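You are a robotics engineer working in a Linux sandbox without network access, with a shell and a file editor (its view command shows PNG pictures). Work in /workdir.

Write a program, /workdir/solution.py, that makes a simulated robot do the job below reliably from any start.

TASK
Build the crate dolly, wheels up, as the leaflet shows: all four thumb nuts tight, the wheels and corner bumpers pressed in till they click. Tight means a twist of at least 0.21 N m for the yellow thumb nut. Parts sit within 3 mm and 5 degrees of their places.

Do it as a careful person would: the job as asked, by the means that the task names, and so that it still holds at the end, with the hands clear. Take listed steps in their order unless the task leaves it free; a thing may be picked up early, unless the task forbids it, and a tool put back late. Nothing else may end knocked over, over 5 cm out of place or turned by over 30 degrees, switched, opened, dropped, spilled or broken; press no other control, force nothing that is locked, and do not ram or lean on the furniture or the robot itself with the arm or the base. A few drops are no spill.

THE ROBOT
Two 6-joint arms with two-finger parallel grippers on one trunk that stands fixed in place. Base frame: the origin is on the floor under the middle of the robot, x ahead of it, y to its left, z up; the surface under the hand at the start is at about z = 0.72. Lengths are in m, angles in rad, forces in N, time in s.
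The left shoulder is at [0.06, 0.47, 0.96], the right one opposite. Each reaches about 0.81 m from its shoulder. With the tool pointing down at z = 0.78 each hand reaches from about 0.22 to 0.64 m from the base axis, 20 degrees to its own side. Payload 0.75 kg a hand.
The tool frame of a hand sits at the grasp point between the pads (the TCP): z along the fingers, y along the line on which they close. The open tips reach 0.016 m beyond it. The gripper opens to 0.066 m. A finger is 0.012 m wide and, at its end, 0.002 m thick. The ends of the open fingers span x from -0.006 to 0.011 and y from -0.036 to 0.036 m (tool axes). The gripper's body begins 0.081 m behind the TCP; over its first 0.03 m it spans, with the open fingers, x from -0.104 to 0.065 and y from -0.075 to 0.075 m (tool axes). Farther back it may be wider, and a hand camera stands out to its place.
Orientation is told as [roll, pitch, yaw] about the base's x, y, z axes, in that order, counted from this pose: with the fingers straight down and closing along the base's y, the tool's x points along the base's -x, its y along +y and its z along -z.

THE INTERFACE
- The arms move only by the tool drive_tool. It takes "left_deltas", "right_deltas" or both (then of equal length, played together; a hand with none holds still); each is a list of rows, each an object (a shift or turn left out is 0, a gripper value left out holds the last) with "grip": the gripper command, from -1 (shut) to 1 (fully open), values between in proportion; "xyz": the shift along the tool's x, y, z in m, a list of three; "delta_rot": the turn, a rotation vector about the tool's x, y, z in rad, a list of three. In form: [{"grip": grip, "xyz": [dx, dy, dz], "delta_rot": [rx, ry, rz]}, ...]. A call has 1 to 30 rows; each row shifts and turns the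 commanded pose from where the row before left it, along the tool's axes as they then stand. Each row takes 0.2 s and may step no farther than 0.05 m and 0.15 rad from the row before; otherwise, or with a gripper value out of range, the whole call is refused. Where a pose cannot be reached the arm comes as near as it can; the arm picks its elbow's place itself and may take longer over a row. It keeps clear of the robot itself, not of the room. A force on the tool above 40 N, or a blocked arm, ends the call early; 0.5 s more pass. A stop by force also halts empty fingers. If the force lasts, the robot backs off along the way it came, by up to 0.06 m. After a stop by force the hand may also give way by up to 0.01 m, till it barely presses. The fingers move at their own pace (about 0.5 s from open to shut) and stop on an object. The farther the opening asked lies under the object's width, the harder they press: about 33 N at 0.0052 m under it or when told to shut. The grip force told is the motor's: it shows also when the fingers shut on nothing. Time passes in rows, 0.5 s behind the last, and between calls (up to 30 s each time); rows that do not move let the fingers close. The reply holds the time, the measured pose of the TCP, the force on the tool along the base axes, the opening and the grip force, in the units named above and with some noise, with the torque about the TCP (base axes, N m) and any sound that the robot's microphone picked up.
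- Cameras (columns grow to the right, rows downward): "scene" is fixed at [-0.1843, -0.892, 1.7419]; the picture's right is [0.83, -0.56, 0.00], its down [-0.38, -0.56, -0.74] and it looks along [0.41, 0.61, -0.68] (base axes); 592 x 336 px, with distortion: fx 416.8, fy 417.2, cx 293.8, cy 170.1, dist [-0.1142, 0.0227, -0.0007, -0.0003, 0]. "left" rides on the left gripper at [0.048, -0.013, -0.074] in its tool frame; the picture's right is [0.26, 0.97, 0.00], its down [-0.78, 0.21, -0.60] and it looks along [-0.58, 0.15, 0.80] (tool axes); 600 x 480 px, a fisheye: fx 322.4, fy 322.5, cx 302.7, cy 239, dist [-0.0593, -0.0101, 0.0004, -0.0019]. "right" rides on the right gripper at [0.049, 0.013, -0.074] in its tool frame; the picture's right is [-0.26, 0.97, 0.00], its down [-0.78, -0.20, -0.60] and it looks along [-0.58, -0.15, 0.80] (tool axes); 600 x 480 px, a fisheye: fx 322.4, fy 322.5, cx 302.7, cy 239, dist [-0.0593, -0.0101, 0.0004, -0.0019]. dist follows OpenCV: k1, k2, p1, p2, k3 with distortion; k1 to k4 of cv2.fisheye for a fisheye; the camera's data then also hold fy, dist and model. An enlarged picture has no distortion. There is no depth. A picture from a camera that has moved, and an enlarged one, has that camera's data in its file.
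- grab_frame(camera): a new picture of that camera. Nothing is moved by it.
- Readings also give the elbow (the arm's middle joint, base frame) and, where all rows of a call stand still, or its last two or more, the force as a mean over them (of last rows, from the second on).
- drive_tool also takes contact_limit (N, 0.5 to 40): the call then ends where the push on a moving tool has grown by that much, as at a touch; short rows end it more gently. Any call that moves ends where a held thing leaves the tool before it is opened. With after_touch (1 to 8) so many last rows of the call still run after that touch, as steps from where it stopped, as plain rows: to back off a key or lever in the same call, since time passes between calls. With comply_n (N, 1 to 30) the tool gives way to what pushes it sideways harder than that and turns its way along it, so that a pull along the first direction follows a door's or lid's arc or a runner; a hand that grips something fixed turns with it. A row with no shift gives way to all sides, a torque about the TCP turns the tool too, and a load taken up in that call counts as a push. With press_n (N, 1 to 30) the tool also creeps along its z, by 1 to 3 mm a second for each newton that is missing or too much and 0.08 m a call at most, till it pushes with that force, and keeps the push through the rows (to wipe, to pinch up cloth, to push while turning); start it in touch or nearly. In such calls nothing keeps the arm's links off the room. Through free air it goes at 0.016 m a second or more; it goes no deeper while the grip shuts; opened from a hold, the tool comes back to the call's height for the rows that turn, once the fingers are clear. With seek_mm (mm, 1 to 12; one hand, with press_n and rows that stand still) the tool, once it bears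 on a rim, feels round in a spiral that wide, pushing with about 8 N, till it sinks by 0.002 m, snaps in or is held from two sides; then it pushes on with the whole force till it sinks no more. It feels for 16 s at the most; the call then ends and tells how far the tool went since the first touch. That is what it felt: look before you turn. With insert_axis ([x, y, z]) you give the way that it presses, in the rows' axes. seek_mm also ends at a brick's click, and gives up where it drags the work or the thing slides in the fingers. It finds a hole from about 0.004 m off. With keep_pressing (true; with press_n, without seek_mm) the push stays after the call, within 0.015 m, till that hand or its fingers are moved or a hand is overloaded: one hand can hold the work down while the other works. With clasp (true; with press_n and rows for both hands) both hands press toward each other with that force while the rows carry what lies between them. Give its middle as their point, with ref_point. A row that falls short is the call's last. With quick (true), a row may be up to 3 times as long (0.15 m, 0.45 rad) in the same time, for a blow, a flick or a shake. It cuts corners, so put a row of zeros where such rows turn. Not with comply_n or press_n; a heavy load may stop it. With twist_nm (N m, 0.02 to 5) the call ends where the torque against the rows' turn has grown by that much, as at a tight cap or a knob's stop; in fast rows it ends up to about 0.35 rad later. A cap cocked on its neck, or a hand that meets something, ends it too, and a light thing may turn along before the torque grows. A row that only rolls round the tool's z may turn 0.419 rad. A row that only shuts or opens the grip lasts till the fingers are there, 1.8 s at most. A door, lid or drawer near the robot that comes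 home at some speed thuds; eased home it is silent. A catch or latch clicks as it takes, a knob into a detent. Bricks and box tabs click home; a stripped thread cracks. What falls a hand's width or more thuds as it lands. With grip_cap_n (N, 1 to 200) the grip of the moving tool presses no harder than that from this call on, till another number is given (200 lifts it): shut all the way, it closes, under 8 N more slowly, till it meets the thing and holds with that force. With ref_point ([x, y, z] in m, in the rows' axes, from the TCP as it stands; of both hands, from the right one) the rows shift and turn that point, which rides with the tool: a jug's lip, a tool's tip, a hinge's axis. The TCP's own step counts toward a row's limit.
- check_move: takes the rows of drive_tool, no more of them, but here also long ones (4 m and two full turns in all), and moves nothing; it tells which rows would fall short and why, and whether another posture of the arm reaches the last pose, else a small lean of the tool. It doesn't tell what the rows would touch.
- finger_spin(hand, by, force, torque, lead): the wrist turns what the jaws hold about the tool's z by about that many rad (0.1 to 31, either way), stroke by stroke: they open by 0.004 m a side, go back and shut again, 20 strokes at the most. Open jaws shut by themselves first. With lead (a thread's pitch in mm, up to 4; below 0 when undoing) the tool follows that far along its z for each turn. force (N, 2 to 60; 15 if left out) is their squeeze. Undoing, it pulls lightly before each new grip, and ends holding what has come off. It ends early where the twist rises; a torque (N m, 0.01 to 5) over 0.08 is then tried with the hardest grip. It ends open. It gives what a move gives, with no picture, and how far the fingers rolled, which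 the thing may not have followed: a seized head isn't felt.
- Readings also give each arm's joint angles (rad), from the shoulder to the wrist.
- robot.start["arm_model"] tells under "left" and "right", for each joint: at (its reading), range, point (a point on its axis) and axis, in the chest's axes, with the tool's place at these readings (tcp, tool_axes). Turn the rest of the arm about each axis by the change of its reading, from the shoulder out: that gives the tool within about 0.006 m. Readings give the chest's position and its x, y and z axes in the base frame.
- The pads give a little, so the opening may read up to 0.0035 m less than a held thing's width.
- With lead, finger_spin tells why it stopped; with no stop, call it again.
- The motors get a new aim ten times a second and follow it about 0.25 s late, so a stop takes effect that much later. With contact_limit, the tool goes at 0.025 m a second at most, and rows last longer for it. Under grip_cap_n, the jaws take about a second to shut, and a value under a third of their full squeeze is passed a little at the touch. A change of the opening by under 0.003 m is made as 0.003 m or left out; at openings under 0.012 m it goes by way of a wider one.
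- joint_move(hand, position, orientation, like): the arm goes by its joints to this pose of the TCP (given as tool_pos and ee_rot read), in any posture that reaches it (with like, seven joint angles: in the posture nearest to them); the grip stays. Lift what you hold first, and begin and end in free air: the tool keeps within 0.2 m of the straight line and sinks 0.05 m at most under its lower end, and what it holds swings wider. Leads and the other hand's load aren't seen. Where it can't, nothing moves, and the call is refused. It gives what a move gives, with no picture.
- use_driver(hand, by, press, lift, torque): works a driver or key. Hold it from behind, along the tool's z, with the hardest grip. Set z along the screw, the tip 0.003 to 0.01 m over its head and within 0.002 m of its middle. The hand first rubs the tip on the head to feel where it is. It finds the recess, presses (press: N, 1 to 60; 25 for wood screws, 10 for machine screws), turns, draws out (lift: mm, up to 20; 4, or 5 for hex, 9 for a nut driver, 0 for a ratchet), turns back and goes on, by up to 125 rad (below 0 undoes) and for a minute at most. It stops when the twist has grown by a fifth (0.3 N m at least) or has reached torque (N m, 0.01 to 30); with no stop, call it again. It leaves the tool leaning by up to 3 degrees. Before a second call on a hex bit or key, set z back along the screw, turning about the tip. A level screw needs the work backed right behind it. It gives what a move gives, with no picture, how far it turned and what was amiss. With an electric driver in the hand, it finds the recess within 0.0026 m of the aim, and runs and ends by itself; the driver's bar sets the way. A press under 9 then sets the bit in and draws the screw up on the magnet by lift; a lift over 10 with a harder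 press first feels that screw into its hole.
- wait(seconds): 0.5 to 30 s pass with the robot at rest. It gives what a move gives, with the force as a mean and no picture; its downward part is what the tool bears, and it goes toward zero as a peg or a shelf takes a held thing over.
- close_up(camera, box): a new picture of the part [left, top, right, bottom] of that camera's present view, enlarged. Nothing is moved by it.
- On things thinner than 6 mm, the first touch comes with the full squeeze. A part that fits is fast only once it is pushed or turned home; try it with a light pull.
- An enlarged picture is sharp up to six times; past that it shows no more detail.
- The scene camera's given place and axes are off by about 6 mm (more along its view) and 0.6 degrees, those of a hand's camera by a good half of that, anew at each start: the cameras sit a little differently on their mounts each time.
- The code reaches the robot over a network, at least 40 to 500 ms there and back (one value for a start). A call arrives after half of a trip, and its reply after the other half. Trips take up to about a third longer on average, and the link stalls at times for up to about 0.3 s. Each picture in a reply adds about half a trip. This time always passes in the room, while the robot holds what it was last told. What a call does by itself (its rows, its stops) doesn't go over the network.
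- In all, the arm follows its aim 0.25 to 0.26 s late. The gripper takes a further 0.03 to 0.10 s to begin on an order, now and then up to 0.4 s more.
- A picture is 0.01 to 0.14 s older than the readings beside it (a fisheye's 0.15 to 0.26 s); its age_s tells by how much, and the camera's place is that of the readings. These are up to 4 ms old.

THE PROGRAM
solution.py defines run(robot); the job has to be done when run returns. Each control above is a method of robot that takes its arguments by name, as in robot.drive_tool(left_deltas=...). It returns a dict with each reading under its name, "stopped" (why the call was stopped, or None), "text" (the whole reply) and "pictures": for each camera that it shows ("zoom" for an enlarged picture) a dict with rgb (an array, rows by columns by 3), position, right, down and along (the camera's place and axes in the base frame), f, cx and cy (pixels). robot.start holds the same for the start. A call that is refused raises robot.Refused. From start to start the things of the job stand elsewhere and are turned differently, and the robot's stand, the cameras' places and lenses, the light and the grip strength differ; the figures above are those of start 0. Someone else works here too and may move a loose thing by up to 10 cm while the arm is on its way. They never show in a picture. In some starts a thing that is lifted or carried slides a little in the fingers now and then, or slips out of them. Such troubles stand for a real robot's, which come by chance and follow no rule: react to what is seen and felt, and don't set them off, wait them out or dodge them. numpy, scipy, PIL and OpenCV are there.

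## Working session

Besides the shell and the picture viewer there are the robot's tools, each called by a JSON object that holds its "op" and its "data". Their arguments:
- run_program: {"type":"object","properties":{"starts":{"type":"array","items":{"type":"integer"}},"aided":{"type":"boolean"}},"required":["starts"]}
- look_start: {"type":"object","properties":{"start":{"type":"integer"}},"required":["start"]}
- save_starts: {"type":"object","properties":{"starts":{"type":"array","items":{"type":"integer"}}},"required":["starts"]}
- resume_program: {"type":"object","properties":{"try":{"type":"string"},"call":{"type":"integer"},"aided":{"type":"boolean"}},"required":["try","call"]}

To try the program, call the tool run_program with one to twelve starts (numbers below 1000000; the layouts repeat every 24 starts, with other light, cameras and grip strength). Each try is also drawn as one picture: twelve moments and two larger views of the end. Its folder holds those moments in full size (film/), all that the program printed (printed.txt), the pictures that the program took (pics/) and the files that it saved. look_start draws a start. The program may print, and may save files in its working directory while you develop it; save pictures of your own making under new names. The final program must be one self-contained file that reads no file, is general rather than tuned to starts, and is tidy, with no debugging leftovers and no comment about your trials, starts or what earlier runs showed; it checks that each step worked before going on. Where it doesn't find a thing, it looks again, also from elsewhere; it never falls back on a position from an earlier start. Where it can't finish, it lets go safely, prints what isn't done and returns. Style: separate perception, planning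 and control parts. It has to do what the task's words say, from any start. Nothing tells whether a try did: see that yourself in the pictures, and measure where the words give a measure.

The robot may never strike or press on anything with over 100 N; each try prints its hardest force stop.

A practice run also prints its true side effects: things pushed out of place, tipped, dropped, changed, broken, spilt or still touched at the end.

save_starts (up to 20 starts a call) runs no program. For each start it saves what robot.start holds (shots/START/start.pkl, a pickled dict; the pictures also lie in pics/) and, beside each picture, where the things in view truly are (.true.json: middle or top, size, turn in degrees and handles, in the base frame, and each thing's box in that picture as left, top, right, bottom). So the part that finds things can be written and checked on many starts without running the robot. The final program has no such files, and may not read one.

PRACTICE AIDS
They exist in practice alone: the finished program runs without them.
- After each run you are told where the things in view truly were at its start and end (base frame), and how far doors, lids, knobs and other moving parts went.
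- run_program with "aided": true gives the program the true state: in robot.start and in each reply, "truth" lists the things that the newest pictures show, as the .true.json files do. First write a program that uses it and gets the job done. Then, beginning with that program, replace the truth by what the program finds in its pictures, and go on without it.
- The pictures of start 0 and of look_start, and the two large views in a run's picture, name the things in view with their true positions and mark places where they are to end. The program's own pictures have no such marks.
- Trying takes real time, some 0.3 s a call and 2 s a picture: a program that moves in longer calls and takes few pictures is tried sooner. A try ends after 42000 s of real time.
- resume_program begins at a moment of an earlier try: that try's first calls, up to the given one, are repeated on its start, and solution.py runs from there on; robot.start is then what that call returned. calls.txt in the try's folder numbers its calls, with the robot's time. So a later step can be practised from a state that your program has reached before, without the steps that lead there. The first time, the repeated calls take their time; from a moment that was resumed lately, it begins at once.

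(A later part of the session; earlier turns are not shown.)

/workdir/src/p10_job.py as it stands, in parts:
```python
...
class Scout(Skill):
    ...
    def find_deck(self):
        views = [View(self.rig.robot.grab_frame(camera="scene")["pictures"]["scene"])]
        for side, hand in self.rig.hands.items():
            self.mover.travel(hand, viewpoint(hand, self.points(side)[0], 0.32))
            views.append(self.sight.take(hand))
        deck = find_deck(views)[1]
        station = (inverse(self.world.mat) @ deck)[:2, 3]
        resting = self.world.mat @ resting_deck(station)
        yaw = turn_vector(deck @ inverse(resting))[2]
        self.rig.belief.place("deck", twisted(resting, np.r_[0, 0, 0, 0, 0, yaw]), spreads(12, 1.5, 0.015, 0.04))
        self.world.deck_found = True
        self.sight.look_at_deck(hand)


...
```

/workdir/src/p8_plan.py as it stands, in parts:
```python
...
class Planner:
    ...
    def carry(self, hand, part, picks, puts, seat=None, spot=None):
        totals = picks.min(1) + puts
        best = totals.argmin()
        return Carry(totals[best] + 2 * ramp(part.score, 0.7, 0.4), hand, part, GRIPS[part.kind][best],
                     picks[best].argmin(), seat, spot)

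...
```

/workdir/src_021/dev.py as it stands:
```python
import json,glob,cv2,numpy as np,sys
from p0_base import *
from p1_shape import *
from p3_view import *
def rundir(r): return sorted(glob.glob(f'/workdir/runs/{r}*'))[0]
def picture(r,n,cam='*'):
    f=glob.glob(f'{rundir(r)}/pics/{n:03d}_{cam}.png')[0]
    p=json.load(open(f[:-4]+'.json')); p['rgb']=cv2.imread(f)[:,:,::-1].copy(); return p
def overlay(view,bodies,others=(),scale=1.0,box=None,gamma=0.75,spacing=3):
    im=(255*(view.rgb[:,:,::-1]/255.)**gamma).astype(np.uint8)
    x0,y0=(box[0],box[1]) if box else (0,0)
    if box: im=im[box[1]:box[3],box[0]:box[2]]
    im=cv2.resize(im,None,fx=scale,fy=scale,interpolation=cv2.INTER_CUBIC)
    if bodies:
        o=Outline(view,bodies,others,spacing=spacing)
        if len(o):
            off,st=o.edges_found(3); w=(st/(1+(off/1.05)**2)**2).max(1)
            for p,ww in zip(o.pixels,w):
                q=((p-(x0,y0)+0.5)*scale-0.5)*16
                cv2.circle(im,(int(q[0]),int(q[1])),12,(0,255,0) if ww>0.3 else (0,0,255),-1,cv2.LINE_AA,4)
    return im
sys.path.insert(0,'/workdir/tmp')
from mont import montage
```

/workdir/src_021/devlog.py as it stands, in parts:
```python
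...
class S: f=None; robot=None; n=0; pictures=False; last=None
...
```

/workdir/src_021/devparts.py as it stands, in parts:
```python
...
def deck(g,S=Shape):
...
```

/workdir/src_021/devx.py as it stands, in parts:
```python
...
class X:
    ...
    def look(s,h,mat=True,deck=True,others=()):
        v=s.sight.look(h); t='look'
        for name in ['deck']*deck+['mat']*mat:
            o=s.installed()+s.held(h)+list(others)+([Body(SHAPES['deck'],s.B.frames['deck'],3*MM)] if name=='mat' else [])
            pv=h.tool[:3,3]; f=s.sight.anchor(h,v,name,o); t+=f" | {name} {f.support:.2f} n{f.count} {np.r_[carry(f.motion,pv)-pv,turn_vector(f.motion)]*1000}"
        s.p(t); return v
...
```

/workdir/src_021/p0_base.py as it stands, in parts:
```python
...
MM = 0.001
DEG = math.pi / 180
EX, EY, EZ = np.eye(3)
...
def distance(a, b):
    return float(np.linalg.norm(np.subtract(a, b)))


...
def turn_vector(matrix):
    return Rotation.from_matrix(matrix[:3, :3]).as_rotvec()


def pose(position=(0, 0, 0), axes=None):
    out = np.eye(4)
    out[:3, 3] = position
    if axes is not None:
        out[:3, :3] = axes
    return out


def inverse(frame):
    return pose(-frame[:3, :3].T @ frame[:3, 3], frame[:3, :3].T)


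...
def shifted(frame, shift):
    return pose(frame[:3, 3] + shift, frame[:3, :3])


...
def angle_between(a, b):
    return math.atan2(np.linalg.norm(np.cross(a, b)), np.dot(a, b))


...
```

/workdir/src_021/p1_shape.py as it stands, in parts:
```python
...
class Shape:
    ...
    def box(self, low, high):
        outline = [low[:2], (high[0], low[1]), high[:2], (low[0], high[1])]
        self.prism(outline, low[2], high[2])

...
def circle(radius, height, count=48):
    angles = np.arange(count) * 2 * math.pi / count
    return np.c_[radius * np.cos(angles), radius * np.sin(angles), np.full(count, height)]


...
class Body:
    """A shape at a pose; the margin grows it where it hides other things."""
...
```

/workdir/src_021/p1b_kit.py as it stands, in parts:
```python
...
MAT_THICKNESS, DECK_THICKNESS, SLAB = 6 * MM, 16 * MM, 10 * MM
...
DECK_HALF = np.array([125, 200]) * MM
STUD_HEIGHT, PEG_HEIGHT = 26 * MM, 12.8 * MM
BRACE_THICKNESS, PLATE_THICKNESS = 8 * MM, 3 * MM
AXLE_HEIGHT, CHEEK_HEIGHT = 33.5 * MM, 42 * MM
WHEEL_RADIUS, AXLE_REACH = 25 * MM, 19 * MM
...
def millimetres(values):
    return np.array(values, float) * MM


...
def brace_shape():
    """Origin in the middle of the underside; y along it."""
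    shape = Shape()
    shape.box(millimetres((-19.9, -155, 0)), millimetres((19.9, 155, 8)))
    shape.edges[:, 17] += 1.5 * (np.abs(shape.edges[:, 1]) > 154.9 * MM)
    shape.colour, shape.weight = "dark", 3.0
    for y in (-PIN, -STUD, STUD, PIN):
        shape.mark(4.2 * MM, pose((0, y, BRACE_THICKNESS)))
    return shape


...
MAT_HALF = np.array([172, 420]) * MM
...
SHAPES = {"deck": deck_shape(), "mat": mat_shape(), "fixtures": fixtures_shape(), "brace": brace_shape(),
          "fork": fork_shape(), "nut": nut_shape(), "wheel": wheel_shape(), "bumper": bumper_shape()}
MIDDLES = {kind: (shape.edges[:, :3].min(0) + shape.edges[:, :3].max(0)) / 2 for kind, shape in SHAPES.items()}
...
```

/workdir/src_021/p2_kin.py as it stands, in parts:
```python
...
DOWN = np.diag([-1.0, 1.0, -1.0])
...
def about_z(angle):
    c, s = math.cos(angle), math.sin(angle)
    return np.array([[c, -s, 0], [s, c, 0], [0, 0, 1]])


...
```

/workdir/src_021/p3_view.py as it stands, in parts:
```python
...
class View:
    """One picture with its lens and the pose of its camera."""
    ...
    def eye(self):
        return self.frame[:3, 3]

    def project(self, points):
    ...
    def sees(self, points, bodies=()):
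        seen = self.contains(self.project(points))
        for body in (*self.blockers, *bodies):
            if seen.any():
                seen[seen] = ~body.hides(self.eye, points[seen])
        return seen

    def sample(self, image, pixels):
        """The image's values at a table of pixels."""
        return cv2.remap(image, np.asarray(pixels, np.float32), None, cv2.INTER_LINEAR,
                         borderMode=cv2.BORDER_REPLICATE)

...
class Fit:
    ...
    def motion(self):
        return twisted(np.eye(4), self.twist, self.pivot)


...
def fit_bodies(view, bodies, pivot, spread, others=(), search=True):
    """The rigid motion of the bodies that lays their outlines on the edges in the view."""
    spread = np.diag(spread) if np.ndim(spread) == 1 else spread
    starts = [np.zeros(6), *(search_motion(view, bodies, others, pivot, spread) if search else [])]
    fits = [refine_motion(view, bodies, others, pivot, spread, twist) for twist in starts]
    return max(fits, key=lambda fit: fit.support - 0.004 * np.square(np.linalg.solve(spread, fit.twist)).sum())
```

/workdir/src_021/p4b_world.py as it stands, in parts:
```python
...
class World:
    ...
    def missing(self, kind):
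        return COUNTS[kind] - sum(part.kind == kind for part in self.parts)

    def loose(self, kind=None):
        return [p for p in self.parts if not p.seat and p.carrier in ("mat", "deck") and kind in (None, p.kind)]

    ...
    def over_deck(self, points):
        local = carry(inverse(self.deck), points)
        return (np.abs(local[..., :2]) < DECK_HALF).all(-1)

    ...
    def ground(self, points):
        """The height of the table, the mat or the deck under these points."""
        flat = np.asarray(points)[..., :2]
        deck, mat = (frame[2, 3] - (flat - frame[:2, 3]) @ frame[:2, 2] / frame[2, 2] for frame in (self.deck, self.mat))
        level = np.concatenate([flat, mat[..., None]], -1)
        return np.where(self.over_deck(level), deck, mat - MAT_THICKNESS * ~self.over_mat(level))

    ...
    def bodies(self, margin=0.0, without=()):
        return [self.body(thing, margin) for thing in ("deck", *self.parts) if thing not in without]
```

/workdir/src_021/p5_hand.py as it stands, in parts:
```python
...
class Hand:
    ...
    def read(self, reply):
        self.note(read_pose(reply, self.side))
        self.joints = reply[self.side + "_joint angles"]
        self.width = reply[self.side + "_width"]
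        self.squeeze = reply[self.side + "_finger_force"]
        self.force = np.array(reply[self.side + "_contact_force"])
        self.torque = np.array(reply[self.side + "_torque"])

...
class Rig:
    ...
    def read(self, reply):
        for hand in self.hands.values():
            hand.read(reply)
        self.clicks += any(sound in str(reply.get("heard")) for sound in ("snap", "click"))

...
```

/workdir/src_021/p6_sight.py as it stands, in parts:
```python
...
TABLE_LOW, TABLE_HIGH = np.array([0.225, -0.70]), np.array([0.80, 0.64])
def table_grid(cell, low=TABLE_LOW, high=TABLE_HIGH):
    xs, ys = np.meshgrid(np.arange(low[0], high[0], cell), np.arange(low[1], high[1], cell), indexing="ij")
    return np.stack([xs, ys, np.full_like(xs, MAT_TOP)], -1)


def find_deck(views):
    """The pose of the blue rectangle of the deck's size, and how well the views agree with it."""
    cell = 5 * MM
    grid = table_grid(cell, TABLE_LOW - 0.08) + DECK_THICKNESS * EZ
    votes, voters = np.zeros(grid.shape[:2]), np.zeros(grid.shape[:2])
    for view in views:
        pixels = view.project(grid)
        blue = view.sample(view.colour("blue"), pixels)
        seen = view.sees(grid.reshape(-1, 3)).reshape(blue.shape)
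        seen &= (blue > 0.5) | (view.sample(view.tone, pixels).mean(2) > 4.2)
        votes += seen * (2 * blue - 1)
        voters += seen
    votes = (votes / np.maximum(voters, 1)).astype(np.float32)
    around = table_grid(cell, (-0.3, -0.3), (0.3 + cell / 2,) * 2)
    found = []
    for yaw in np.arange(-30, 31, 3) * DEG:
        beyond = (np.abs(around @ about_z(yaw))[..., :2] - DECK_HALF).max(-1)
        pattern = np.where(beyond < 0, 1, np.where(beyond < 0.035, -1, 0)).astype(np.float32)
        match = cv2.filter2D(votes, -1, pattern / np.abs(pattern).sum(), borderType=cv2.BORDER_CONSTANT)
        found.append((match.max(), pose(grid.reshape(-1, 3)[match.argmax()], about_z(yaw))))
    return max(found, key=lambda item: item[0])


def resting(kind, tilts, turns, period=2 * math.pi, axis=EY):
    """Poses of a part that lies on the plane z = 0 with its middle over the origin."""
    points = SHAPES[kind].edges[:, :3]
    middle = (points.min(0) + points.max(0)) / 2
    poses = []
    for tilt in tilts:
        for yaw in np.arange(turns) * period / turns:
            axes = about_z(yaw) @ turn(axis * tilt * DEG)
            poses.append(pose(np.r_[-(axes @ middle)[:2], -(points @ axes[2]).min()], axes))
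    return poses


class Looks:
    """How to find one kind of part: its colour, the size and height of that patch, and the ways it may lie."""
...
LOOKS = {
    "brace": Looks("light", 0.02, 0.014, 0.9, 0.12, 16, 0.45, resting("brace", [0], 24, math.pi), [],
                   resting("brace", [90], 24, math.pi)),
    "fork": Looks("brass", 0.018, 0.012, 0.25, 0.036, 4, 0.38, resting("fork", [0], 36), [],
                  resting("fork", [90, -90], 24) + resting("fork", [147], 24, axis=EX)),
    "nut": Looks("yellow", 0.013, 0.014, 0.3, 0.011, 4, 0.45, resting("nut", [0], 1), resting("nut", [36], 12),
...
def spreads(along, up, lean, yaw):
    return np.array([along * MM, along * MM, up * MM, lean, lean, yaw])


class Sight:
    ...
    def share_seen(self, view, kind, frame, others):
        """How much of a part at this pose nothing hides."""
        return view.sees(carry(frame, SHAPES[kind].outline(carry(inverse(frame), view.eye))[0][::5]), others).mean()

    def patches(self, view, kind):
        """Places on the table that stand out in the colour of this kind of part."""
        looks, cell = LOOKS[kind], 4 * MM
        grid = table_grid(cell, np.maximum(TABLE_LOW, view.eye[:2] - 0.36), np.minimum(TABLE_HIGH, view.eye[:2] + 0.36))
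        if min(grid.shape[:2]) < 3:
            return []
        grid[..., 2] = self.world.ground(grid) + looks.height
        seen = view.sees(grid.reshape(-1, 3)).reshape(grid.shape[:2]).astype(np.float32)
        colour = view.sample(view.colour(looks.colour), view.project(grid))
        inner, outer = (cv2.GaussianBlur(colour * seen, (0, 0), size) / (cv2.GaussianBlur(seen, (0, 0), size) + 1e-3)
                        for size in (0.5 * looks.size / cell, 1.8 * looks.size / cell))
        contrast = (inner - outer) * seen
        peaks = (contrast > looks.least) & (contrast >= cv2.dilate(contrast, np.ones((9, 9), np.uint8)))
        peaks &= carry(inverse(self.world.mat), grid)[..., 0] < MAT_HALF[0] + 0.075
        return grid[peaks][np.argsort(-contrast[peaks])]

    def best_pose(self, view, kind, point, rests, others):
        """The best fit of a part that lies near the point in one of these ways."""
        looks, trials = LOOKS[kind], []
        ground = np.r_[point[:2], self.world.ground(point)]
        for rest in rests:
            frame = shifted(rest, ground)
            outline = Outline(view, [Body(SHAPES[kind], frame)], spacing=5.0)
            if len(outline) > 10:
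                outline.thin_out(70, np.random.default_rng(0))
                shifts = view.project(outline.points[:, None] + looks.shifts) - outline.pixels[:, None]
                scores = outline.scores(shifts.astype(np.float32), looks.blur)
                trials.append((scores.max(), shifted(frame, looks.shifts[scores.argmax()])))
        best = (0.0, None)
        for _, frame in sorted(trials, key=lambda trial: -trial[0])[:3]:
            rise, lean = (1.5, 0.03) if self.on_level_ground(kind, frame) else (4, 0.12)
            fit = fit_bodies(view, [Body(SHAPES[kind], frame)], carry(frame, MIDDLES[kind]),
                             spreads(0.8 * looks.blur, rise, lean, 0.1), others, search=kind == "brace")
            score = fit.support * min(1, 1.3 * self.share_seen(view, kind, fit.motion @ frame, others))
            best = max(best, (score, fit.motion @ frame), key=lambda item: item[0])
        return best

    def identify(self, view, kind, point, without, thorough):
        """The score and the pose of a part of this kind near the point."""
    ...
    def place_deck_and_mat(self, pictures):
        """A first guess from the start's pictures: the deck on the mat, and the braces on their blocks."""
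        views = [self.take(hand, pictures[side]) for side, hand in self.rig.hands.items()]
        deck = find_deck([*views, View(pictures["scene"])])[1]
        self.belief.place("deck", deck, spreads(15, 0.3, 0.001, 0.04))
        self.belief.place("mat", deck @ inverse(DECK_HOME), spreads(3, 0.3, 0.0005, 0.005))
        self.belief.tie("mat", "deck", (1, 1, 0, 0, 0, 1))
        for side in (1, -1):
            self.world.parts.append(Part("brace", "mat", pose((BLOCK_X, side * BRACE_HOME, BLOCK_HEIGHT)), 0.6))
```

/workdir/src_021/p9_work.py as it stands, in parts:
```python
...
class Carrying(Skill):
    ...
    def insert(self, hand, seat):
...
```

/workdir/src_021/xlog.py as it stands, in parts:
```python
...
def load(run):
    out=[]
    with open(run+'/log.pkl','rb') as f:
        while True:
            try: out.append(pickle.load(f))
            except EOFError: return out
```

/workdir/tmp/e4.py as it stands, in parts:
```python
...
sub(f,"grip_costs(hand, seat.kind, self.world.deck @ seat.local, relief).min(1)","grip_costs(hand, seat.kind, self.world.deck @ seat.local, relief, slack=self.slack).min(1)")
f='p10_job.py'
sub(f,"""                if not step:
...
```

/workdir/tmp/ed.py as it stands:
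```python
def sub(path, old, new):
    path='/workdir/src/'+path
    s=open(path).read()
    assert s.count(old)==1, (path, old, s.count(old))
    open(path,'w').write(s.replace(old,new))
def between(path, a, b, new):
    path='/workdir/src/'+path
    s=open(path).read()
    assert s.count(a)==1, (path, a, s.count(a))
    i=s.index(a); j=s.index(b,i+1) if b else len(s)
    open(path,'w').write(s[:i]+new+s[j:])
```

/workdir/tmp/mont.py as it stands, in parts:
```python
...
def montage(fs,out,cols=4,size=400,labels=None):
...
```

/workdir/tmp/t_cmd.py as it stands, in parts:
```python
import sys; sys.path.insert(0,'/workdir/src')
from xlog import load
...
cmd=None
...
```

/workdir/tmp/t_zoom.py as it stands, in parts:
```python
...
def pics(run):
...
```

```bash
cd /workdir
cat > tmp/off.py <<'E'
import sys,glob,pickle,json,time
sys.path.insert(0,'/workdir/src'); sys.path.insert(0,'/workdir/tmp')
from p10_job import *
import devlog
from xlog import load
from dev import overlay
from mont import montage
from t_zoom import pics
cv2.setNumThreads(1)
class Fake:
    def grab_frame(s,camera): return {'pictures':{camera:s.pic}}
def pic(f):
    p=json.load(open(f[:-4]+'.json')); p['rgb']=cv2.imread(f)[:,:,::-1].copy(); return p
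def talk(on=True): devlog.S.f=sys.stdout if on else None
def views(run,first,last,look=True):
    d='/workdir/runs/'+run; P=pics(run)
    cks=[int(f[-8:-4]) for f in glob.glob(d+'/s[0-9]*.pkl')]
    k=max(c for c in cks if c<first); job=pickle.load(open(d+'/s%04d.pkl'%k,'rb')); job.rig.robot=r=Fake()
    for n,name,kw,rep,t in load(d):
        if k<n<=last:
            if name=='grab_frame':
                if kw['camera']=='scene': continue
                r.pic=pic(P[n]); v=job.sight.look(job.rig.hands[kw['camera']])
                if n>=first: yield n,job,v
            elif 'left_width' in rep: job.rig.read(rep)
def at(run,call):
    return list(views(run,call,call))[-1][1:]
def over(view,kind,frame): return overlay(view,[Body(SHAPES[kind],frame)],())
def tilt(f): return angle_between(f[:3,2],EZ)/DEG
E
cat > tmp/t_a.py <<'E'
from off import *
ims=[]
for run,a,b in (('021_start57',85,99),('021_start59',134,150)):
  for n,job,v in views(run,a,b):
    s=job.sight; P=s.patches(v,'brace'); 
    known=job.world.bodies(5*MM,without=('deck',))
    P=[p for p in P if distance(p,v.eye)<s.RANGE and v.sees(p[None],known)[0]]
    print(run,n,'missing',job.world.missing('brace'),len(P),[np.round(p[:2]*1000) for p in P][:6])
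    for p in P[:3]:
        t=time.time(); sc,f=s.identify(v,'brace',p,[],True); print('   ',round(sc,2),None if f is None else (f[:3,3]*1000,round(tilt(f))),'%.1fs'%(time.time()-t))
E
cd tmp; python3 t_a.py; awk '$1>=128 && $1<=150' ../runs/021_start59/x.txt | grep -v "anchor" | cut -c1-130 | head -20
```

```text
021_start57 85 missing 1 1 [array([525., -45.])]
    0.28 (array([643.2,  75.3, 752.1]), 17) 0.6s
021_start57 87 missing 1 4 [array([ 529., -122.]), array([425., -46.]), array([ 537., -262.]), array([ 625., -302.])]
    0.3 (array([459. , -63.2, 755.4]), 3) 0.4s
    0.3 (array([479.4, -59.4, 749.7]), 18) 0.4s
    0.23 (array([ 544.2, -254.6,  727.1]), 19) 0.5s
021_start57 90 missing 1 2 [array([421.,   5.]), array([617., 221.])]
    0.35 (array([458. , -63.5, 749.6]), 3) 0.5s
    0.28 (array([621.2, 265. , 721.1]), 14) 0.5s
021_start57 93 missing 1 5 [array([ 429., -264.]), array([ 421., -128.]), array([417., -80.]), array([ 537., -136.]), array([ 473., -444.])]
    0.21 (array([ 543.4, -252.1,  728.5]), 11) 0.6s
    0.12 (array([531.2, -17. , 742.2]), 0) 0.4s
    0.04 (array([527.5,  -9.4, 742.4]), 1) 0.2s
021_start57 96 missing 1 3 [array([421.,  86.]), array([421.,  22.]), array([521.,  86.])]
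    0.11 (array([477., -11., 744.]), 8) 0.5s
    0.51 (array([417.6, -29.4, 741.8]), 2) 0.4s
    0.4 (array([516.8,  37.4, 753.6]), 25) 0.6s
021_start57 99 missing 1 4 [array([ 417., -145.]), array([409., -81.]), array([ 537., -133.]), array([ 421., -261.])]
    0.46 (array([414.5, -35.5, 748. ]), 4) 0.6s
    0.61 (array([415.5, -28.7, 744.7]), 2) 0.4s
    0.24 (array([ 481.6, -132.2,  759.3]), 88) 0.6s
021_start59 134 missing 1 2 [array([693., 102.]), array([ 617., -202.])]
    0.1 (array([740.4, 215.3, 719.7]), 1) 0.3s
    0.1 (array([ 602.2, -276.7,  725.6]), 13) 0.3s
021_start59 136 missing 1 0 []
021_start59 139 missing 1 3 [array([449., 213.]), array([429.,  -7.]), array([629., 301.])]
    0.07 (array([535.6, 293.8, 725.4]), 4) 0.3s
    0.31 (array([442.3,   5.9, 743.4]), 2) 0.3s
    0.41 (array([631.7, 290.3, 740.5]), 90) 0.4s
021_start59 142 missing 1 4 [array([ 469., -446.]), array([ 405., -306.]), array([ 425., -142.]), array([425., -82.])]
    0.07 (array([ 403. , -475.8,  725.2]), 8) 0.2s
    0.31 (array([ 516. , -261. ,  727.7]), 21) 0.6s
    0.05 (array([530.2, -38.8, 743. ]), 6) 0.2s
021_start59 145 missing 1 3 [array([437., 216.]), array([429.,  80.]), array([421.,  12.])]
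    0.09 (array([572.8, 217.1, 731.4]), 18) 0.3s
    0.64 (array([423.1, -36.7, 741.9]), 2) 0.4s
    0.56 (array([423.5, -35.8, 741.4]), 0) 0.4s
021_start59 148 missing 1 2 [array([ 417., -146.]), array([ 401., -306.])]
    0.46 (array([421.4, -36. , 743.9]), 3) 0.5s
    0.14 (array([ 526.3, -205.4,  753.7]), 106) 0.5s
128 TROUBLE the far brace does not go on
128 CHECKPOINT t=258 cpu=22
131 CHECKPOINT t=262 cpu=22
131 SEARCH brace 0
133 go right 19 [514.5 -70.5 850.9] lean 10 q [ 7.6  9.3  7.9 -0.6 12.7  4.2] miss [ 1.3 -0.5 -3.  -4.8 -3.1 -3.1]
135 go right 6 [ 527.3 -159.   873.9] lean 0 q [ 6.   8.6  8.4  0.1 14.6  3.1] miss [-1.   1.3 -0.8  0.5 -7.6  6.3]
136   refit fork 0.51 173 [-0.4  0.7  0.4 -1.9 -0.6 -1.2]
137 go right 16 [ 305.  -500.   955.7] lean 0 q [-1.1 -3.1 22.4  0.1 12.1 -1.1] miss [ 0.6 -0.5 -1.  -3.5  1.3 -7.1]
138 go left 18 [511.7  91.4 868.2] lean 10 q [-7.   8.3  9.3  0.7 13.1 -3.8] miss [ 1.7 -1.1 -0.9 -0.9 -1.5 -1.4]
139   refit fork 0.45 193 [-0.5 -1.2  0.1  9.9 -6.4  2.4]
139   refit wheel 0.56 94 [ 0.6  0.8  0.1 -3.8 -0.1  1.4]
140 go left 18 [305.  500.  955.7] lean 0 q [ 1.3 -3.  22.4  0.1 12.8  1.3] miss [-0.8  0.3 -0.2 -2.4  2.1  0.6]
141 go right 15 [ 445.1 -179.8  858.1] lean 0 q [ 6.6  5.6 14.4  0.  11.5  3.4] miss [-0.2  0.8 -2.3  2.   2.9 -2.6]
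142   refit fork 0.53 182 [-0.6  0.8  0.5 -0.6 -9.2 11.2]
142   refit wheel 0.75 104 [-0.6  0.1  0.1  8.2  0.1  0.1]
143 go right 15 [ 305.  -500.   955.7] lean 0 q [-1.  -3.  22.4  0.  12.  -1. ] miss [-1.3 -2.1  0.2  0.3  3.2 -3.4]
144 go left 17 [450.9 104.3 858.8] lean 0 q [-7.3  7.4 11.1  0.1 13.7 -3.6] miss [ 0.  -1.3 -1.2  2.2  1.7 -1.4]
145   refit fork 0.50 197 [-0.4 -0.6  0.3 10.8  0.1 12.6]
146 go left 17 [305.  500.  955.7] lean 0 q [ 1.4 -3.1 22.5  0.1 12.8  1.3] miss [ 1.5  0.   0.4 -2.7  2.7  0.8]
147 go right 15 [ 408.8 -160.6  873.9] lean 0 q [ 7.4  4.8 15.1  0.1 11.5  3.8] miss [-0.1  1.7 -0.3 -1.6 -0.6  1.2]
```

```bash
cd /workdir/tmp; cat > e1.py <<'E'
from ed import *
between('p6_sight.py','def find_deck(views):','def resting(','''def rectangles(votes, grid, half, rim, yaws):
    """For each yaw: the best match and its pose, for a rectangle with votes for it inside and against it on its rim."""
    cell, reach = grid[1, 0, 0] - grid[0, 0, 0], math.hypot(*half) + 2 * rim
    around = table_grid(cell, (-reach, -reach), (reach + cell / 2,) * 2)
    for yaw in yaws:
        beyond = (np.abs(around @ about_z(yaw * DEG))[..., :2] - half).max(-1)
        pattern = np.where(beyond < 0, 1, np.where(beyond < rim, -1, 0)).astype(np.float32)
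        match = cv2.filter2D(np.float32(votes), -1, pattern / np.abs(pattern).sum(), borderType=cv2.BORDER_CONSTANT)
        yield match.max(), pose(grid.reshape(-1, 3)[match.argmax()], about_z(yaw * DEG))


def best_of(scored):
    return max(scored, key=lambda item: item[0], default=(0.0, None))


def find_deck(views):
    """The pose of the blue rectangle of the deck's size."""
    grid = table_grid(5 * MM, TABLE_LOW - 0.08) + DECK_THICKNESS * EZ
    votes, voters = np.zeros(grid.shape[:2]), np.zeros(grid.shape[:2])
    for view in views:
        pixels = view.project(grid)
        blue = view.sample(view.colour("blue"), pixels)
        seen = view.sees(grid.reshape(-1, 3)).reshape(blue.shape)
        seen &= (blue > 0.5) | (view.sample(view.tone, pixels).mean(2) > 4.2)
        votes += seen * (2 * blue - 1)
        voters += seen
    return best_of(rectangles(votes / np.maximum(voters, 1), grid, DECK_HALF, 0.035, range(-45, 46, 3)))[1]


''')
sub('p6_sight.py','View(pictures["scene"])])[1]','View(pictures["scene"])])')
sub('p10_job.py','find_deck(views)[1]','find_deck(views)')
between('p6_sight.py','    def patches(self, view, kind):','    def best_pose(','''    def from_above(self, view, kind, others=()):
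        """A grid over the table, and how far each cell stands out in the colour of this kind of part."""
        looks, cell = LOOKS[kind], 4 * MM
        middle = np.clip(view.eye[:2], TABLE_LOW, TABLE_HIGH)
        grid = table_grid(cell, np.maximum(TABLE_LOW - 0.04, middle - 0.36), np.minimum(TABLE_HIGH, middle + 0.36))
        grid[..., 2] = self.world.ground(grid) + looks.height
        seen = view.sees(grid.reshape(-1, 3), others).reshape(grid.shape[:2]).astype(np.float32)
        colour = view.sample(view.colour(looks.colour), view.project(grid))
        inner, outer = (cv2.GaussianBlur(colour * seen, (0, 0), size) / (cv2.GaussianBlur(seen, (0, 0), size) + 1e-3)
                        for size in (0.5 * looks.size / cell, 1.8 * looks.size / cell))
        return grid, (inner - outer) * seen

    def patches(self, view, kind):
        """Places on the table that stand out in the colour of this kind of part."""
        grid, contrast = self.from_above(view, kind)
        peaks = (contrast > LOOKS[kind].least) & (contrast >= cv2.dilate(contrast, np.ones((9, 9), np.uint8)))
        peaks &= (carry(inverse(self.world.mat), grid)[..., 0] < MAT_HALF[0] + 0.075) & (grid[..., 0] > TABLE_LOW[0])
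        return grid[peaks][np.argsort(-contrast[peaks])]

    def find_brace(self, view):
        """The score and the pose of a light bar of a brace's size."""
        others = self.world.bodies()
        grid, contrast = self.from_above(view, "brace", self.world.bodies(4 * MM, without=("deck",)))
        bars = rectangles(np.clip(contrast, -0.5, 0.5), grid, BRACE_HALF, 0.012, range(0, 180, 3))
        return best_of(self.rated(view, "brace", shifted(frame, -BRACE_THICKNESS * EZ), others, np.kron(
            np.eye(2), frame[:3, :3]) * (5 * MM, 20 * MM, 6 * MM, 0.05, 0.15, 0.03))
            for _, frame in sorted(bars, key=lambda bar: -bar[0])[:3])

    def rated(self, view, kind, frame, others, spread):
        """The score and the pose of the best fit near this pose."""
        fit = fit_bodies(view, [Body(SHAPES[kind], frame)], carry(frame, MIDDLES[kind]), spread, others, kind == "brace")
        return fit.support * min(1, 1.3 * self.share_seen(view, kind, fit.motion @ frame, others)), fit.motion @ frame

''')
sub('p1b_kit.py','BRACE_THICKNESS, PLATE_THICKNESS = 8 * MM, 3 * MM\n','BRACE_HALF = np.array([19.9, 155]) * MM\nBRACE_THICKNESS, PLATE_THICKNESS = 8 * MM, 3 * MM\n')
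sub('p1b_kit.py','shape.box(millimetres((-19.9, -155, 0)), millimetres((19.9, 155, 8)))','shape.box(np.r_[-BRACE_HALF, 0], np.r_[BRACE_HALF, BRACE_THICKNESS])')
E
python3 e1.py; cat > t_a.py <<'E'
from off import *
ims=[]
for run,a,b in (('021_start57',85,104),('021_start59',134,150)):
  for n,job,v in views(run,a,b):
    s=job.sight
    t=time.time(); sc,f=s.find_brace(v); print(run,n,'   ',round(sc,2),None if f is None else (f[:3,3]*1000,turn_vector(f)/DEG),'%.1fs'%(time.time()-t))
    if n in(85,90,93,134,139,136): ims.append(over(v,'brace',f))
montage(ims,'a.png',3,420)
E
python3 t_a.py
```

```text
021_start57 85     0.88 (array([522.3, -24.8, 754.7]), array([ -0.1, -27.9,   5. ])) 0.5s
021_start57 87     0.39 (array([527. , -86.8, 753.2]), array([  1.3, -21.6,   5.1])) 0.5s
021_start57 90     0.3 (array([617.4, 122.8, 737.5]), array([ 0.8, 14. ,  0.9])) 0.5s
021_start57 93     0.86 (array([416.7, -27. , 743.9]), array([  1.1,   2. , 179.6])) 0.4s
021_start57 96     0.44 (array([415.1, -25.4, 750.4]), array([ 21.1,   0.1, 178.6])) 0.5s
021_start57 99     0.55 (array([524.9, -25.5, 753.1]), array([ -1.5, -31.4,   4.1])) 0.4s
021_start57 102     0.69 (array([523. , -25.9, 754.6]), array([  0.5, -30.9,   5.1])) 0.4s
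021_start57 104     0.08 (array([488.3, 244.2, 736.1]), array([-7.2, 12.4, 61.8])) 0.6s
021_start59 134     0.08 (array([ 622.3, -267.1,  736.4]), array([ 3.3,  0.7, 18.1])) 0.5s
021_start59 136     0.07 (array([ 613.9, -229.3,  734.7]), array([ -1.7,   5.2, 143.8])) 0.5s
021_start59 139     0.34 (array([632.7, 272. , 732.6]), array([ 0.7,  3.3, -0.4])) 0.5s
021_start59 142     0.71 (array([423.3, -35.9, 747.5]), array([ 0. , -0.4, -1.5])) 0.4s
021_start59 145     0.64 (array([423. , -36.7, 742.2]), array([  4.7,  -0.1, 178.7])) 0.5s
021_start59 148     0.44 (array([ 417.9, -154.2,  747. ]), array([  8.1,  -0. , 178.6])) 0.5s
```

View /workdir/tmp/a.png

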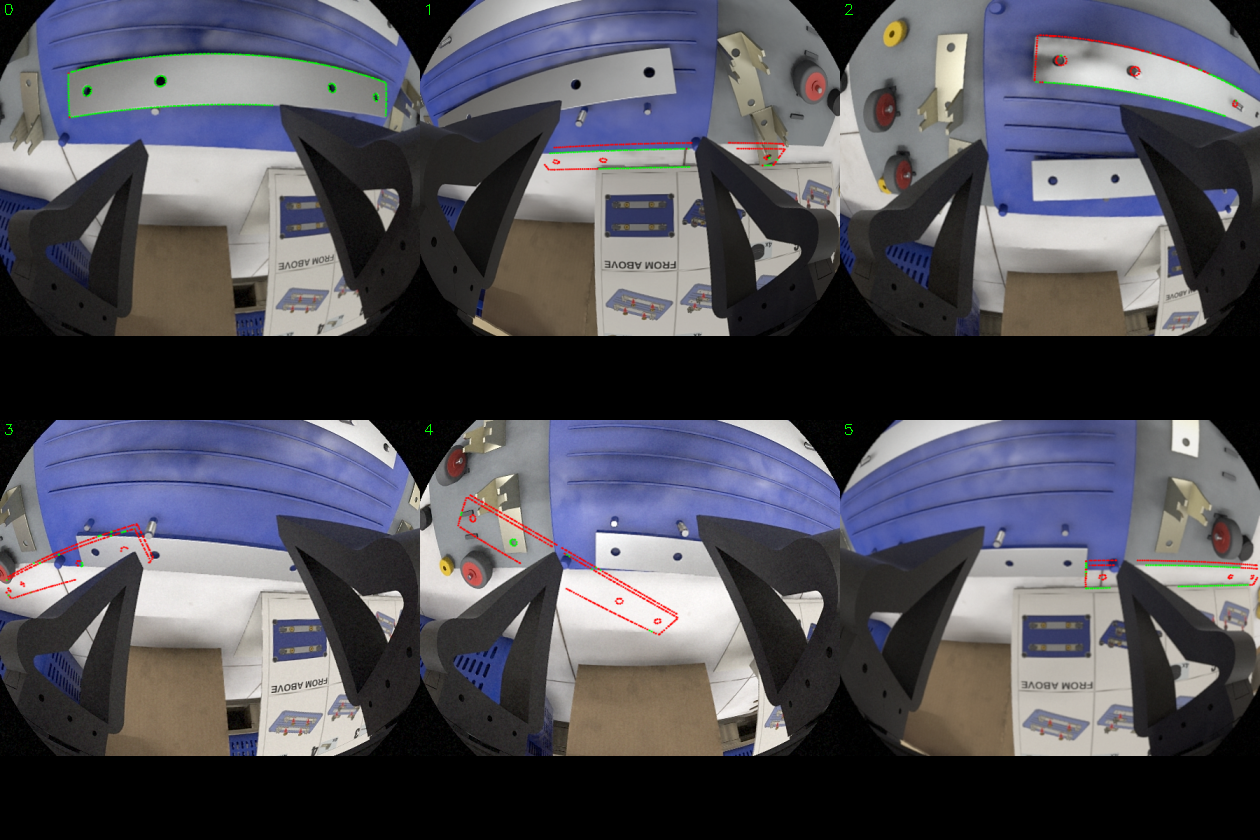

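```bash
cd /workdir/tmp; cat > e2.py <<'E'
from ed import *
between('p6_sight.py','    def from_above(','    def rated(','''    def from_above(self, view, kind, others=()):
        """A grid over the table, the cells that are seen, and how far each stands out in this kind's colour."""
        looks, cell = LOOKS[kind], 4 * MM
        middle = np.clip(view.eye[:2], TABLE_LOW, TABLE_HIGH)
        grid = table_grid(cell, np.maximum(TABLE_LOW - 0.04, middle - 0.36), np.minimum(TABLE_HIGH, middle + 0.36))
        grid[..., 2] = self.world.ground(grid) + looks.height
        seen = view.sees(grid.reshape(-1, 3), others).reshape(grid.shape[:2]).astype(np.float32)
        colour = view.sample(view.colour(looks.colour), view.project(grid))
        inner, outer = (cv2.GaussianBlur(colour * seen, (0, 0), size) / (cv2.GaussianBlur(seen, (0, 0), size) + 1e-3)
                        for size in (0.5 * looks.size / cell, 1.8 * looks.size / cell))
        return grid, seen, (inner - outer) * seen

    def patches(self, view, kind):
        """Places on the table that stand out in the colour of this kind of part."""
        grid, _, contrast = self.from_above(view, kind)
        peaks = (contrast > LOOKS[kind].least) & (contrast >= cv2.dilate(contrast, np.ones((9, 9), np.uint8)))
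        peaks &= (carry(inverse(self.world.mat), grid)[..., 0] < MAT_HALF[0] + 0.075) & (grid[..., 0] > TABLE_LOW[0])
        return grid[peaks][np.argsort(-contrast[peaks])]

    def find_brace(self, view):
        """The score and the pose of a bar of a brace's size that is light, or that hides the blue of the deck."""
        grid, seen, contrast = self.from_above(view, "brace", self.world.bodies(5 * MM, without=("deck",)))
        hides_deck = (0.6 - view.sample(view.colour("blue"), view.project(grid))) * seen * self.world.over_deck(grid)
        bars = [frame for votes in (np.clip(contrast, -0.5, 0.5), hides_deck) for _, frame in
                sorted(rectangles(votes, grid, BRACE_HALF, 0.012, range(0, 180, 3)), key=lambda bar: -bar[0])[:2]]
        spread = np.array([6 * MM, 20 * MM, 6 * MM, 0.05, 0.2, 0.03])
        return best_of(self.rated(view, "brace", shifted(frame, -4 * MM * EZ), self.world.bodies(),
                                  np.kron(np.eye(2), frame[:3, :3]) * spread) for frame in bars)

''')
sub('p6_sight.py','"brace": Looks("light", 0.02, 0.014,','"brace": Looks("light", 0.02, 0.010,')
E
python3 e2.py; python3 t_a.py
```

```text
021_start57 85     0.89 (array([522.4, -24.9, 754.6]), array([ -0. , -28.8,   5. ])) 0.9s
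021_start57 87     0.59 (array([521.2, -24. , 754.6]), array([ -0.1, -25.3,   4.9])) 0.8s
021_start57 90     0.7 (array([521.8, -25.3, 755.7]), array([ -0.6, -27.5,   5. ])) 0.8s
021_start57 93     0.47 (array([523.1, -25.5, 754.4]), array([ -1.1, -31.2,   4.4])) 0.7s
021_start57 96     0.5 (array([523.2, -25.4, 753.4]), array([  1.4, -26.3,   5.7])) 0.7s
021_start57 99     0.57 (array([524.2, -25.4, 753.9]), array([ -0.9, -31.6,   4.5])) 0.6s
021_start57 102     0.7 (array([523.7, -25.8, 753.7]), array([  1.2, -31. ,   5.4])) 0.6s
021_start57 104     0.15 (array([608.1,   5.6, 732. ]), array([ -0.2, -13.3,   0.3])) 0.7s
021_start59 134     0.52 (array([591.5, -38.8, 742.1]), array([ -1.1,  -0. , 176.8])) 0.7s
021_start59 136     0.34 (array([591.6, -38.6, 742.7]), array([ -1.1,  -1.1, 176.9])) 0.7s
021_start59 139     0.35 (array([636.9, 294.6, 728.8]), array([1.7, 2. , 0.5])) 0.6s
021_start59 142     0.5 (array([592.5, -38.9, 741.3]), array([ -0.8,   0.9, 176.2])) 0.7s
021_start59 145     0.39 (array([592. , -38.8, 741.6]), array([ 0.5, -1. , -2.8])) 0.7s
021_start59 148     0.7 (array([590.7, -38.4, 742.7]), array([ -1.2,  -0.3, 177.1])) 0.7s
```

```bash
cd /workdir/tmp; cat > t_b.py <<'E'
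from off import *
def both(s,v,kind,frame,others):
    out=[]
    H={'nut':16*MM,'bumper':21*MM}[kind]
    for f in (frame, frame@pose((0,0,H),DOWN)):
        fit=fit_bodies(v,[Body(SHAPES[kind],f)],carry(f,MIDDLES[kind]),spreads(3,2,.03,.03),others)
        out.append((round(fit.support,2),round(fit.twist[2]*1000,1)))
    return out
for run,a,b,p in (('021_start48',674,681,(407.4,37.2,744.1)),('021_start52',474,480,(351.2,135.6,739.1))):
  for n,job,v in views(run,a,b):
    p_=np.array(p)*MM; p_[2]=job.world.ground(p_)
    others=[b for b in job.world.bodies() if distance(b.frame[:3,3],p_)>.015]
    print(run,n,'FLIPPED up/over',both(job.sight,v,'nut',pose(p_),others))
for run in ('021_start48','021_start52','021_start55'):
  k=0
  for n,job,v in views(run,100,600):
    for part in job.world.loose():
        f=job.world.frame(part)
        if part.kind in('nut','bumper') and distance(f[:3,3],v.eye)<.27:
            others=job.world.bodies(without=(part,))
            if job.sight.share_seen(v,part.kind,f,others)>.8 and k<9:
                r=both(job.sight,v,part.kind,f,others)
                if max(r)[0]>.3: k+=1; print(run,n,part.kind,round(distance(f[:3,3],v.eye),2),r)
    if k>=9: break
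E
python3 t_b.py; sed -n '/^def nut_shape/,/^def finger/p' ../src/p1b_kit.py
```

```text
021_start48 674 FLIPPED up/over [(0.7, np.float64(-2.0)), (0.44, np.float64(3.0))]
021_start48 677 FLIPPED up/over [(0.6, np.float64(-1.3)), (0.39, np.float64(3.2))]
021_start48 679 FLIPPED up/over [(0.64, np.float64(-1.3)), (0.38, np.float64(4.9))]
021_start48 681 FLIPPED up/over [(0.58, np.float64(-2.7)), (0.35, np.float64(3.5))]
021_start52 474 FLIPPED up/over [(0.37, np.float64(3.0)), (0.37, np.float64(1.2))]
021_start52 477 FLIPPED up/over [(0.31, np.float64(5.4)), (0.34, np.float64(1.7))]
021_start52 479 FLIPPED up/over [(0.53, np.float64(10.6)), (0.2, np.float64(0.4))]
021_start48 101 nut 0.15 [(0.74, np.float64(1.3)), (0.34, np.float64(3.7))]
021_start48 101 bumper 0.21 [(0.86, np.float64(-0.3)), (0.75, np.float64(-0.4))]
021_start48 131 bumper 0.22 [(0.92, np.float64(1.1)), (0.81, np.float64(1.1))]
021_start48 196 bumper 0.23 [(0.61, np.float64(-0.9)), (0.57, np.float64(-0.7))]
021_start48 198 bumper 0.22 [(0.52, np.float64(-2.0)), (0.52, np.float64(-1.7))]
021_start48 223 nut 0.14 [(0.6, np.float64(-0.6)), (0.39, np.float64(5.2))]
021_start48 225 nut 0.12 [(0.55, np.float64(0.2)), (0.29, np.float64(6.0))]
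021_start48 338 nut 0.13 [(0.73, np.float64(0.2)), (0.39, np.float64(5.8))]
021_start48 340 nut 0.11 [(0.74, np.float64(0.9)), (0.36, np.float64(5.9))]
021_start52 128 nut 0.18 [(0.64, np.float64(0.4)), (0.4, np.float64(3.2))]
021_start52 130 nut 0.15 [(0.67, np.float64(1.1)), (0.39, np.float64(3.3))]
021_start52 156 nut 0.19 [(0.75, np.float64(1.5)), (0.3, np.float64(4.9))]
021_start52 156 bumper 0.25 [(0.78, np.float64(1.8)), (0.69, np.float64(1.6))]
021_start52 158 nut 0.17 [(0.72, np.float64(1.7)), (0.4, np.float64(4.6))]
021_start52 158 bumper 0.23 [(0.69, np.float64(2.2)), (0.63, np.float64(2.2))]
021_start52 258 bumper 0.25 [(0.89, np.float64(0.2)), (0.77, np.float64(0.2))]
021_start52 264 bumper 0.25 [(0.85, np.float64(0.2)), (0.77, np.float64(0.2))]
021_start52 267 nut 0.19 [(0.75, np.float64(1.6)), (0.36, np.float64(5.5))]
021_start55 104 bumper 0.2 [(0.74, np.float64(0.7)), (0.65, np.float64(0.8))]
021_start55 110 bumper 0.2 [(0.75, np.float64(0.3)), (0.66, np.float64(0.2))]
021_start55 136 nut 0.19 [(0.7, np.float64(-0.2)), (0.39, np.float64(3.0))]
021_start55 136 nut 0.26 [(0.76, np.float64(1.4)), (0.45, np.float64(3.4))]
021_start55 138 nut 0.17 [(0.72, np.float64(-0.2)), (0.36, np.float64(3.7))]
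021_start55 138 nut 0.24 [(0.67, np.float64(1.4)), (0.41, np.float64(3.8))]
021_start55 146 bumper 0.16 [(0.84, np.float64(0.7)), (0.71, np.float64(0.8))]
021_start55 154 bumper 0.16 [(0.87, np.float64(0.7)), (0.75, np.float64(0.7))]
021_start55 167 nut 0.21 [(0.71, np.float64(-0.3)), (0.42, np.float64(2.9))]
def nut_shape():
    """Origin in the middle of the underside."""
    shape = Shape("yellow")
    shape.lathe(millimetres([(8, 0), (8, 6)]), (0,))
    shape.lathe(millimetres([(14.7, 6), (14.7, 15.4), (14.2, 16)]), (0,))
    shape.colour = None
    shape.mark(4.4 * MM, pose((0, 0, NUT_HEIGHT)))
    shape.mark(4.4 * MM, pose(axes=DOWN))
    return shape


def wheel_shape():
    """Origin in the middle; z along the axle."""
    shape = Shape("dark")
    shoulder = [(21.9, 10.1), (23.45, 9.7), (24.6, 8.55), (25, 7)]
    shape.lathe(millimetres([(r, -z) for r, z in shoulder] + shoulder[::-1]), ())
    shape.colour, shape.weight = None, 0.4
    shape.lathe(millimetres([(8, -12.1), (8, 12.1)]), (0, 1))
    shape.weight = 1.0
    shape.lathe(millimetres([(3, -19), (3.9, -18.1), (3.9, 18.1), (3, 19)]), (0, 3))
    shape.colour = "red"
    shape.mark(18 * MM, pose((0, 0, 10.1 * MM)))
    shape.mark(18 * MM, pose((0, 0, -10.1 * MM), DOWN))
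    return shape


def bumper_shape():
    """Origin in the middle of the underside."""
    shape = Shape("dark")
    shape.lathe(millimetres([(15, 0), (18, 3), (18, 18), (15, 21)]), ())
    shape.weight = 0.5
    shape.mark(6.5 * MM, pose(axes=DOWN))
    return shape


def finger_shape(side):
```

```bash
cd /workdir/tmp; cat > t_c.py <<'E'
from off import *
ims=[]
for run,a,b,p in (('021_start48',674,681,(407.4,37.2,744.1)),('021_start52',474,480,(351.2,135.6,739.1))):
  for n,job,v in views(run,a,b):
    if n==677: continue
    p_=np.array(p)*MM; p_[2]=job.world.ground(p_); print(n,p_)
    u,w=v.project(p_+8*MM*EZ).astype(int); r=int(0.028/distance(p_,v.eye)*322)
    f=pose(p_+16*MM*EZ,DOWN); fit=fit_bodies(v,[Body(SHAPES['nut'],f)],carry(f,MIDDLES['nut']),spreads(3,2,.03,.03),[])
    im=v.rgb[:,:,::-1]; ims.append(cv2.resize(im[max(0,w-r):w+r,max(0,u-r):u+r],(210,210),interpolation=cv2.INTER_CUBIC))
    o=over(v,'nut',fit.motion@f); k=o.shape[1]/600; ims.append(cv2.resize(o[int(k*max(0,w-r)):int(k*(w+r)),int(k*max(0,u-r)):int(k*(u+r))],(210,210)))
montage(ims,'a.png',6,210)
E
python3 t_c.py
```

```text
674 [0.4 0.  0.7]
679 [0.4 0.  0.7]
681 [0.4 0.  0.7]
474 [0.4 0.1 0.7]
477 [0.4 0.1 0.7]
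479 [0.4 0.1 0.7]
```

View /workdir/tmp/a.png

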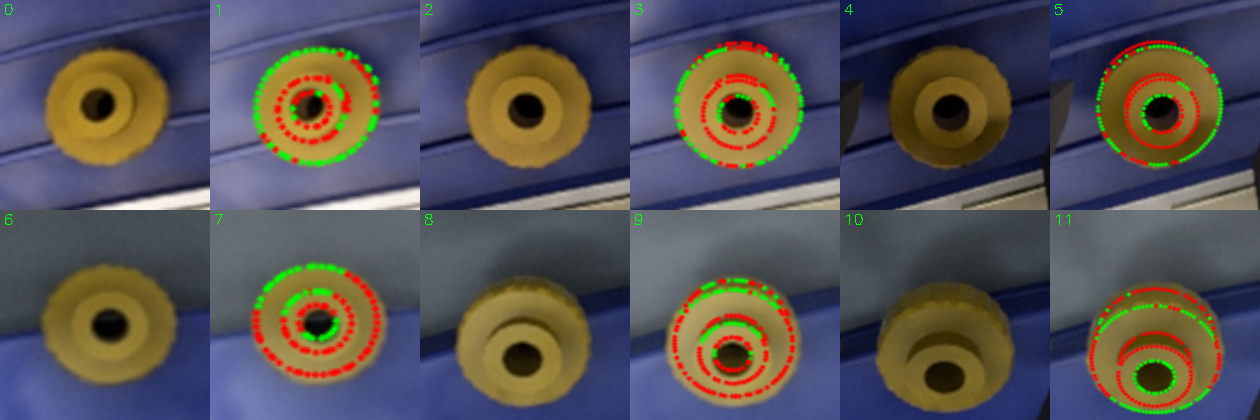

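```bash
cd /workdir/tmp; cat > t_b.py <<'E'
from off import *
def ring(view,kind,frame):
    H,R={'nut':(16,(6.2,11.5)),'bumper':(21,(4,10))}[kind]
    radii=np.arange(*R,0.4)
    pts=carry(frame,millimetres([circle(r,H,32) for r in radii]))
    seen=view.sees(pts[-1])
    tone=view.sample(view.tone,view.project(pts)).mean(2)
    steps=np.abs(tone[4:]-tone[:-4]).max(0)[seen]
    return np.percentile(steps,[35,50,65])*100 if seen.sum()>12 else None
for run,a,b,p in (('021_start48',674,681,(407.4,37.2,744.1)),('021_start52',474,479,(351.2,135.6,739.1)),('021_start48',700,705,None),('021_start52',500,505,None)):
  for n,job,v in views(run,a,b):
    if p is None:
        seat=[s for s in job.world.seats if s.kind=='nut' and s.name==('far left' if '48' in run else 'near left')][0]; f=job.world.deck@shifted(seat.local,3.5*MM*EZ)
    else: f=pose(np.array(p)*MM)
    fit=fit_bodies(v,[Body(SHAPES['nut'],f)],carry(f,MIDDLES['nut']),spreads(3,2,.03,.03),[])
    print(run,n,'FLIPPED',round(fit.support,2),ring(v,'nut',fit.motion@f))
R={'nut':[],'bumper':[]}
for run in [f'021_start{k}' for k in range(48,60)]:
  k=0
  for n,job,v in views(run,40,420):
    for part in job.world.loose():
        f=job.world.frame(part)
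        if part.kind in R and distance(f[:3,3],v.eye)<.3:
            others=job.world.bodies(without=(part,))
            if job.sight.share_seen(v,part.kind,f,others)>.7:
                fit=fit_bodies(v,[Body(SHAPES[part.kind],f)],carry(f,MIDDLES[part.kind]),spreads(3,2,.03,.03),others)
                r=ring(v,part.kind,fit.motion@f)
                if fit.support>.45 and r is not None: k+=1; R[part.kind].append(np.r_[r,distance(f[:3,3],v.eye)*100,int(run[-2:]),n])
    if k>=16: break
for k,a in R.items():
    a=np.array(a); print(k,len(a),np.percentile(a[:,:3],[50,90],axis=0)); print(a[np.argsort(-a[:,1])[:7]])
E
python3 t_b.py
```

```text
021_start48 674 FLIPPED 0.71 [ 9.7 14.5 16.4]
021_start48 677 FLIPPED 0.6 [ 6.2 10.  14. ]
021_start48 679 FLIPPED 0.63 [ 6.  11.9 15.2]
021_start48 681 FLIPPED 0.59 [16.8 27.4 40.4]
021_start52 474 FLIPPED 0.7 [12.2 13.9 15.3]
021_start52 477 FLIPPED 0.59 [20.7 44.8 52.8]
021_start52 479 FLIPPED 0.54 [34.9 45.6 56. ]
021_start48 700 FLIPPED 0.68 [ 9.8 12.9 19.8]
021_start48 703 FLIPPED 0.63 [15.7 25.4 38. ]
021_start48 705 FLIPPED 0.53 [26.8 41.5 43.7]
021_start52 500 FLIPPED 0.63 [43.6 45.5 50.2]
021_start52 503 FLIPPED 0.61 [13.8 19.3 30.2]
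021_start52 505 FLIPPED 0.51 [22.3 36.6 38.9]
nut 116 [[1.8 2.2 2.6]
 [3.3 4.1 5.2]]
[[  4.6   6.9   7.2  29.   52.   68. ]
 [  3.5   6.3   7.9  29.1  52.  101. ]
 [  3.5   5.7   8.   27.8  58.   69. ]
 [  4.9   5.6   6.2  22.8  51.   94. ]
 [  4.6   5.4   8.2  12.1  55.   94. ]
 [  3.4   5.3   8.7  28.3  55.  167. ]
 [  4.4   5.3   7.5  28.   52.  103. ]]
bumper 54 [[1.8 2.2 2.7]
 [2.9 3.4 4.3]]
[[  4.1   4.5   5.   16.7  51.  101. ]
 [  3.7   4.1   4.6  17.4  51.   94. ]
 [  3.5   4.    4.4  16.6  55.   89. ]
 [  3.    3.9   4.3  21.9  58.  236. ]
 [  3.1   3.6   4.9  14.8  51.  222. ]
 [  2.8   3.5   4.6  17.3  51.  220. ]
 [  2.9   3.2   3.5  16.6  53.  119. ]]
```

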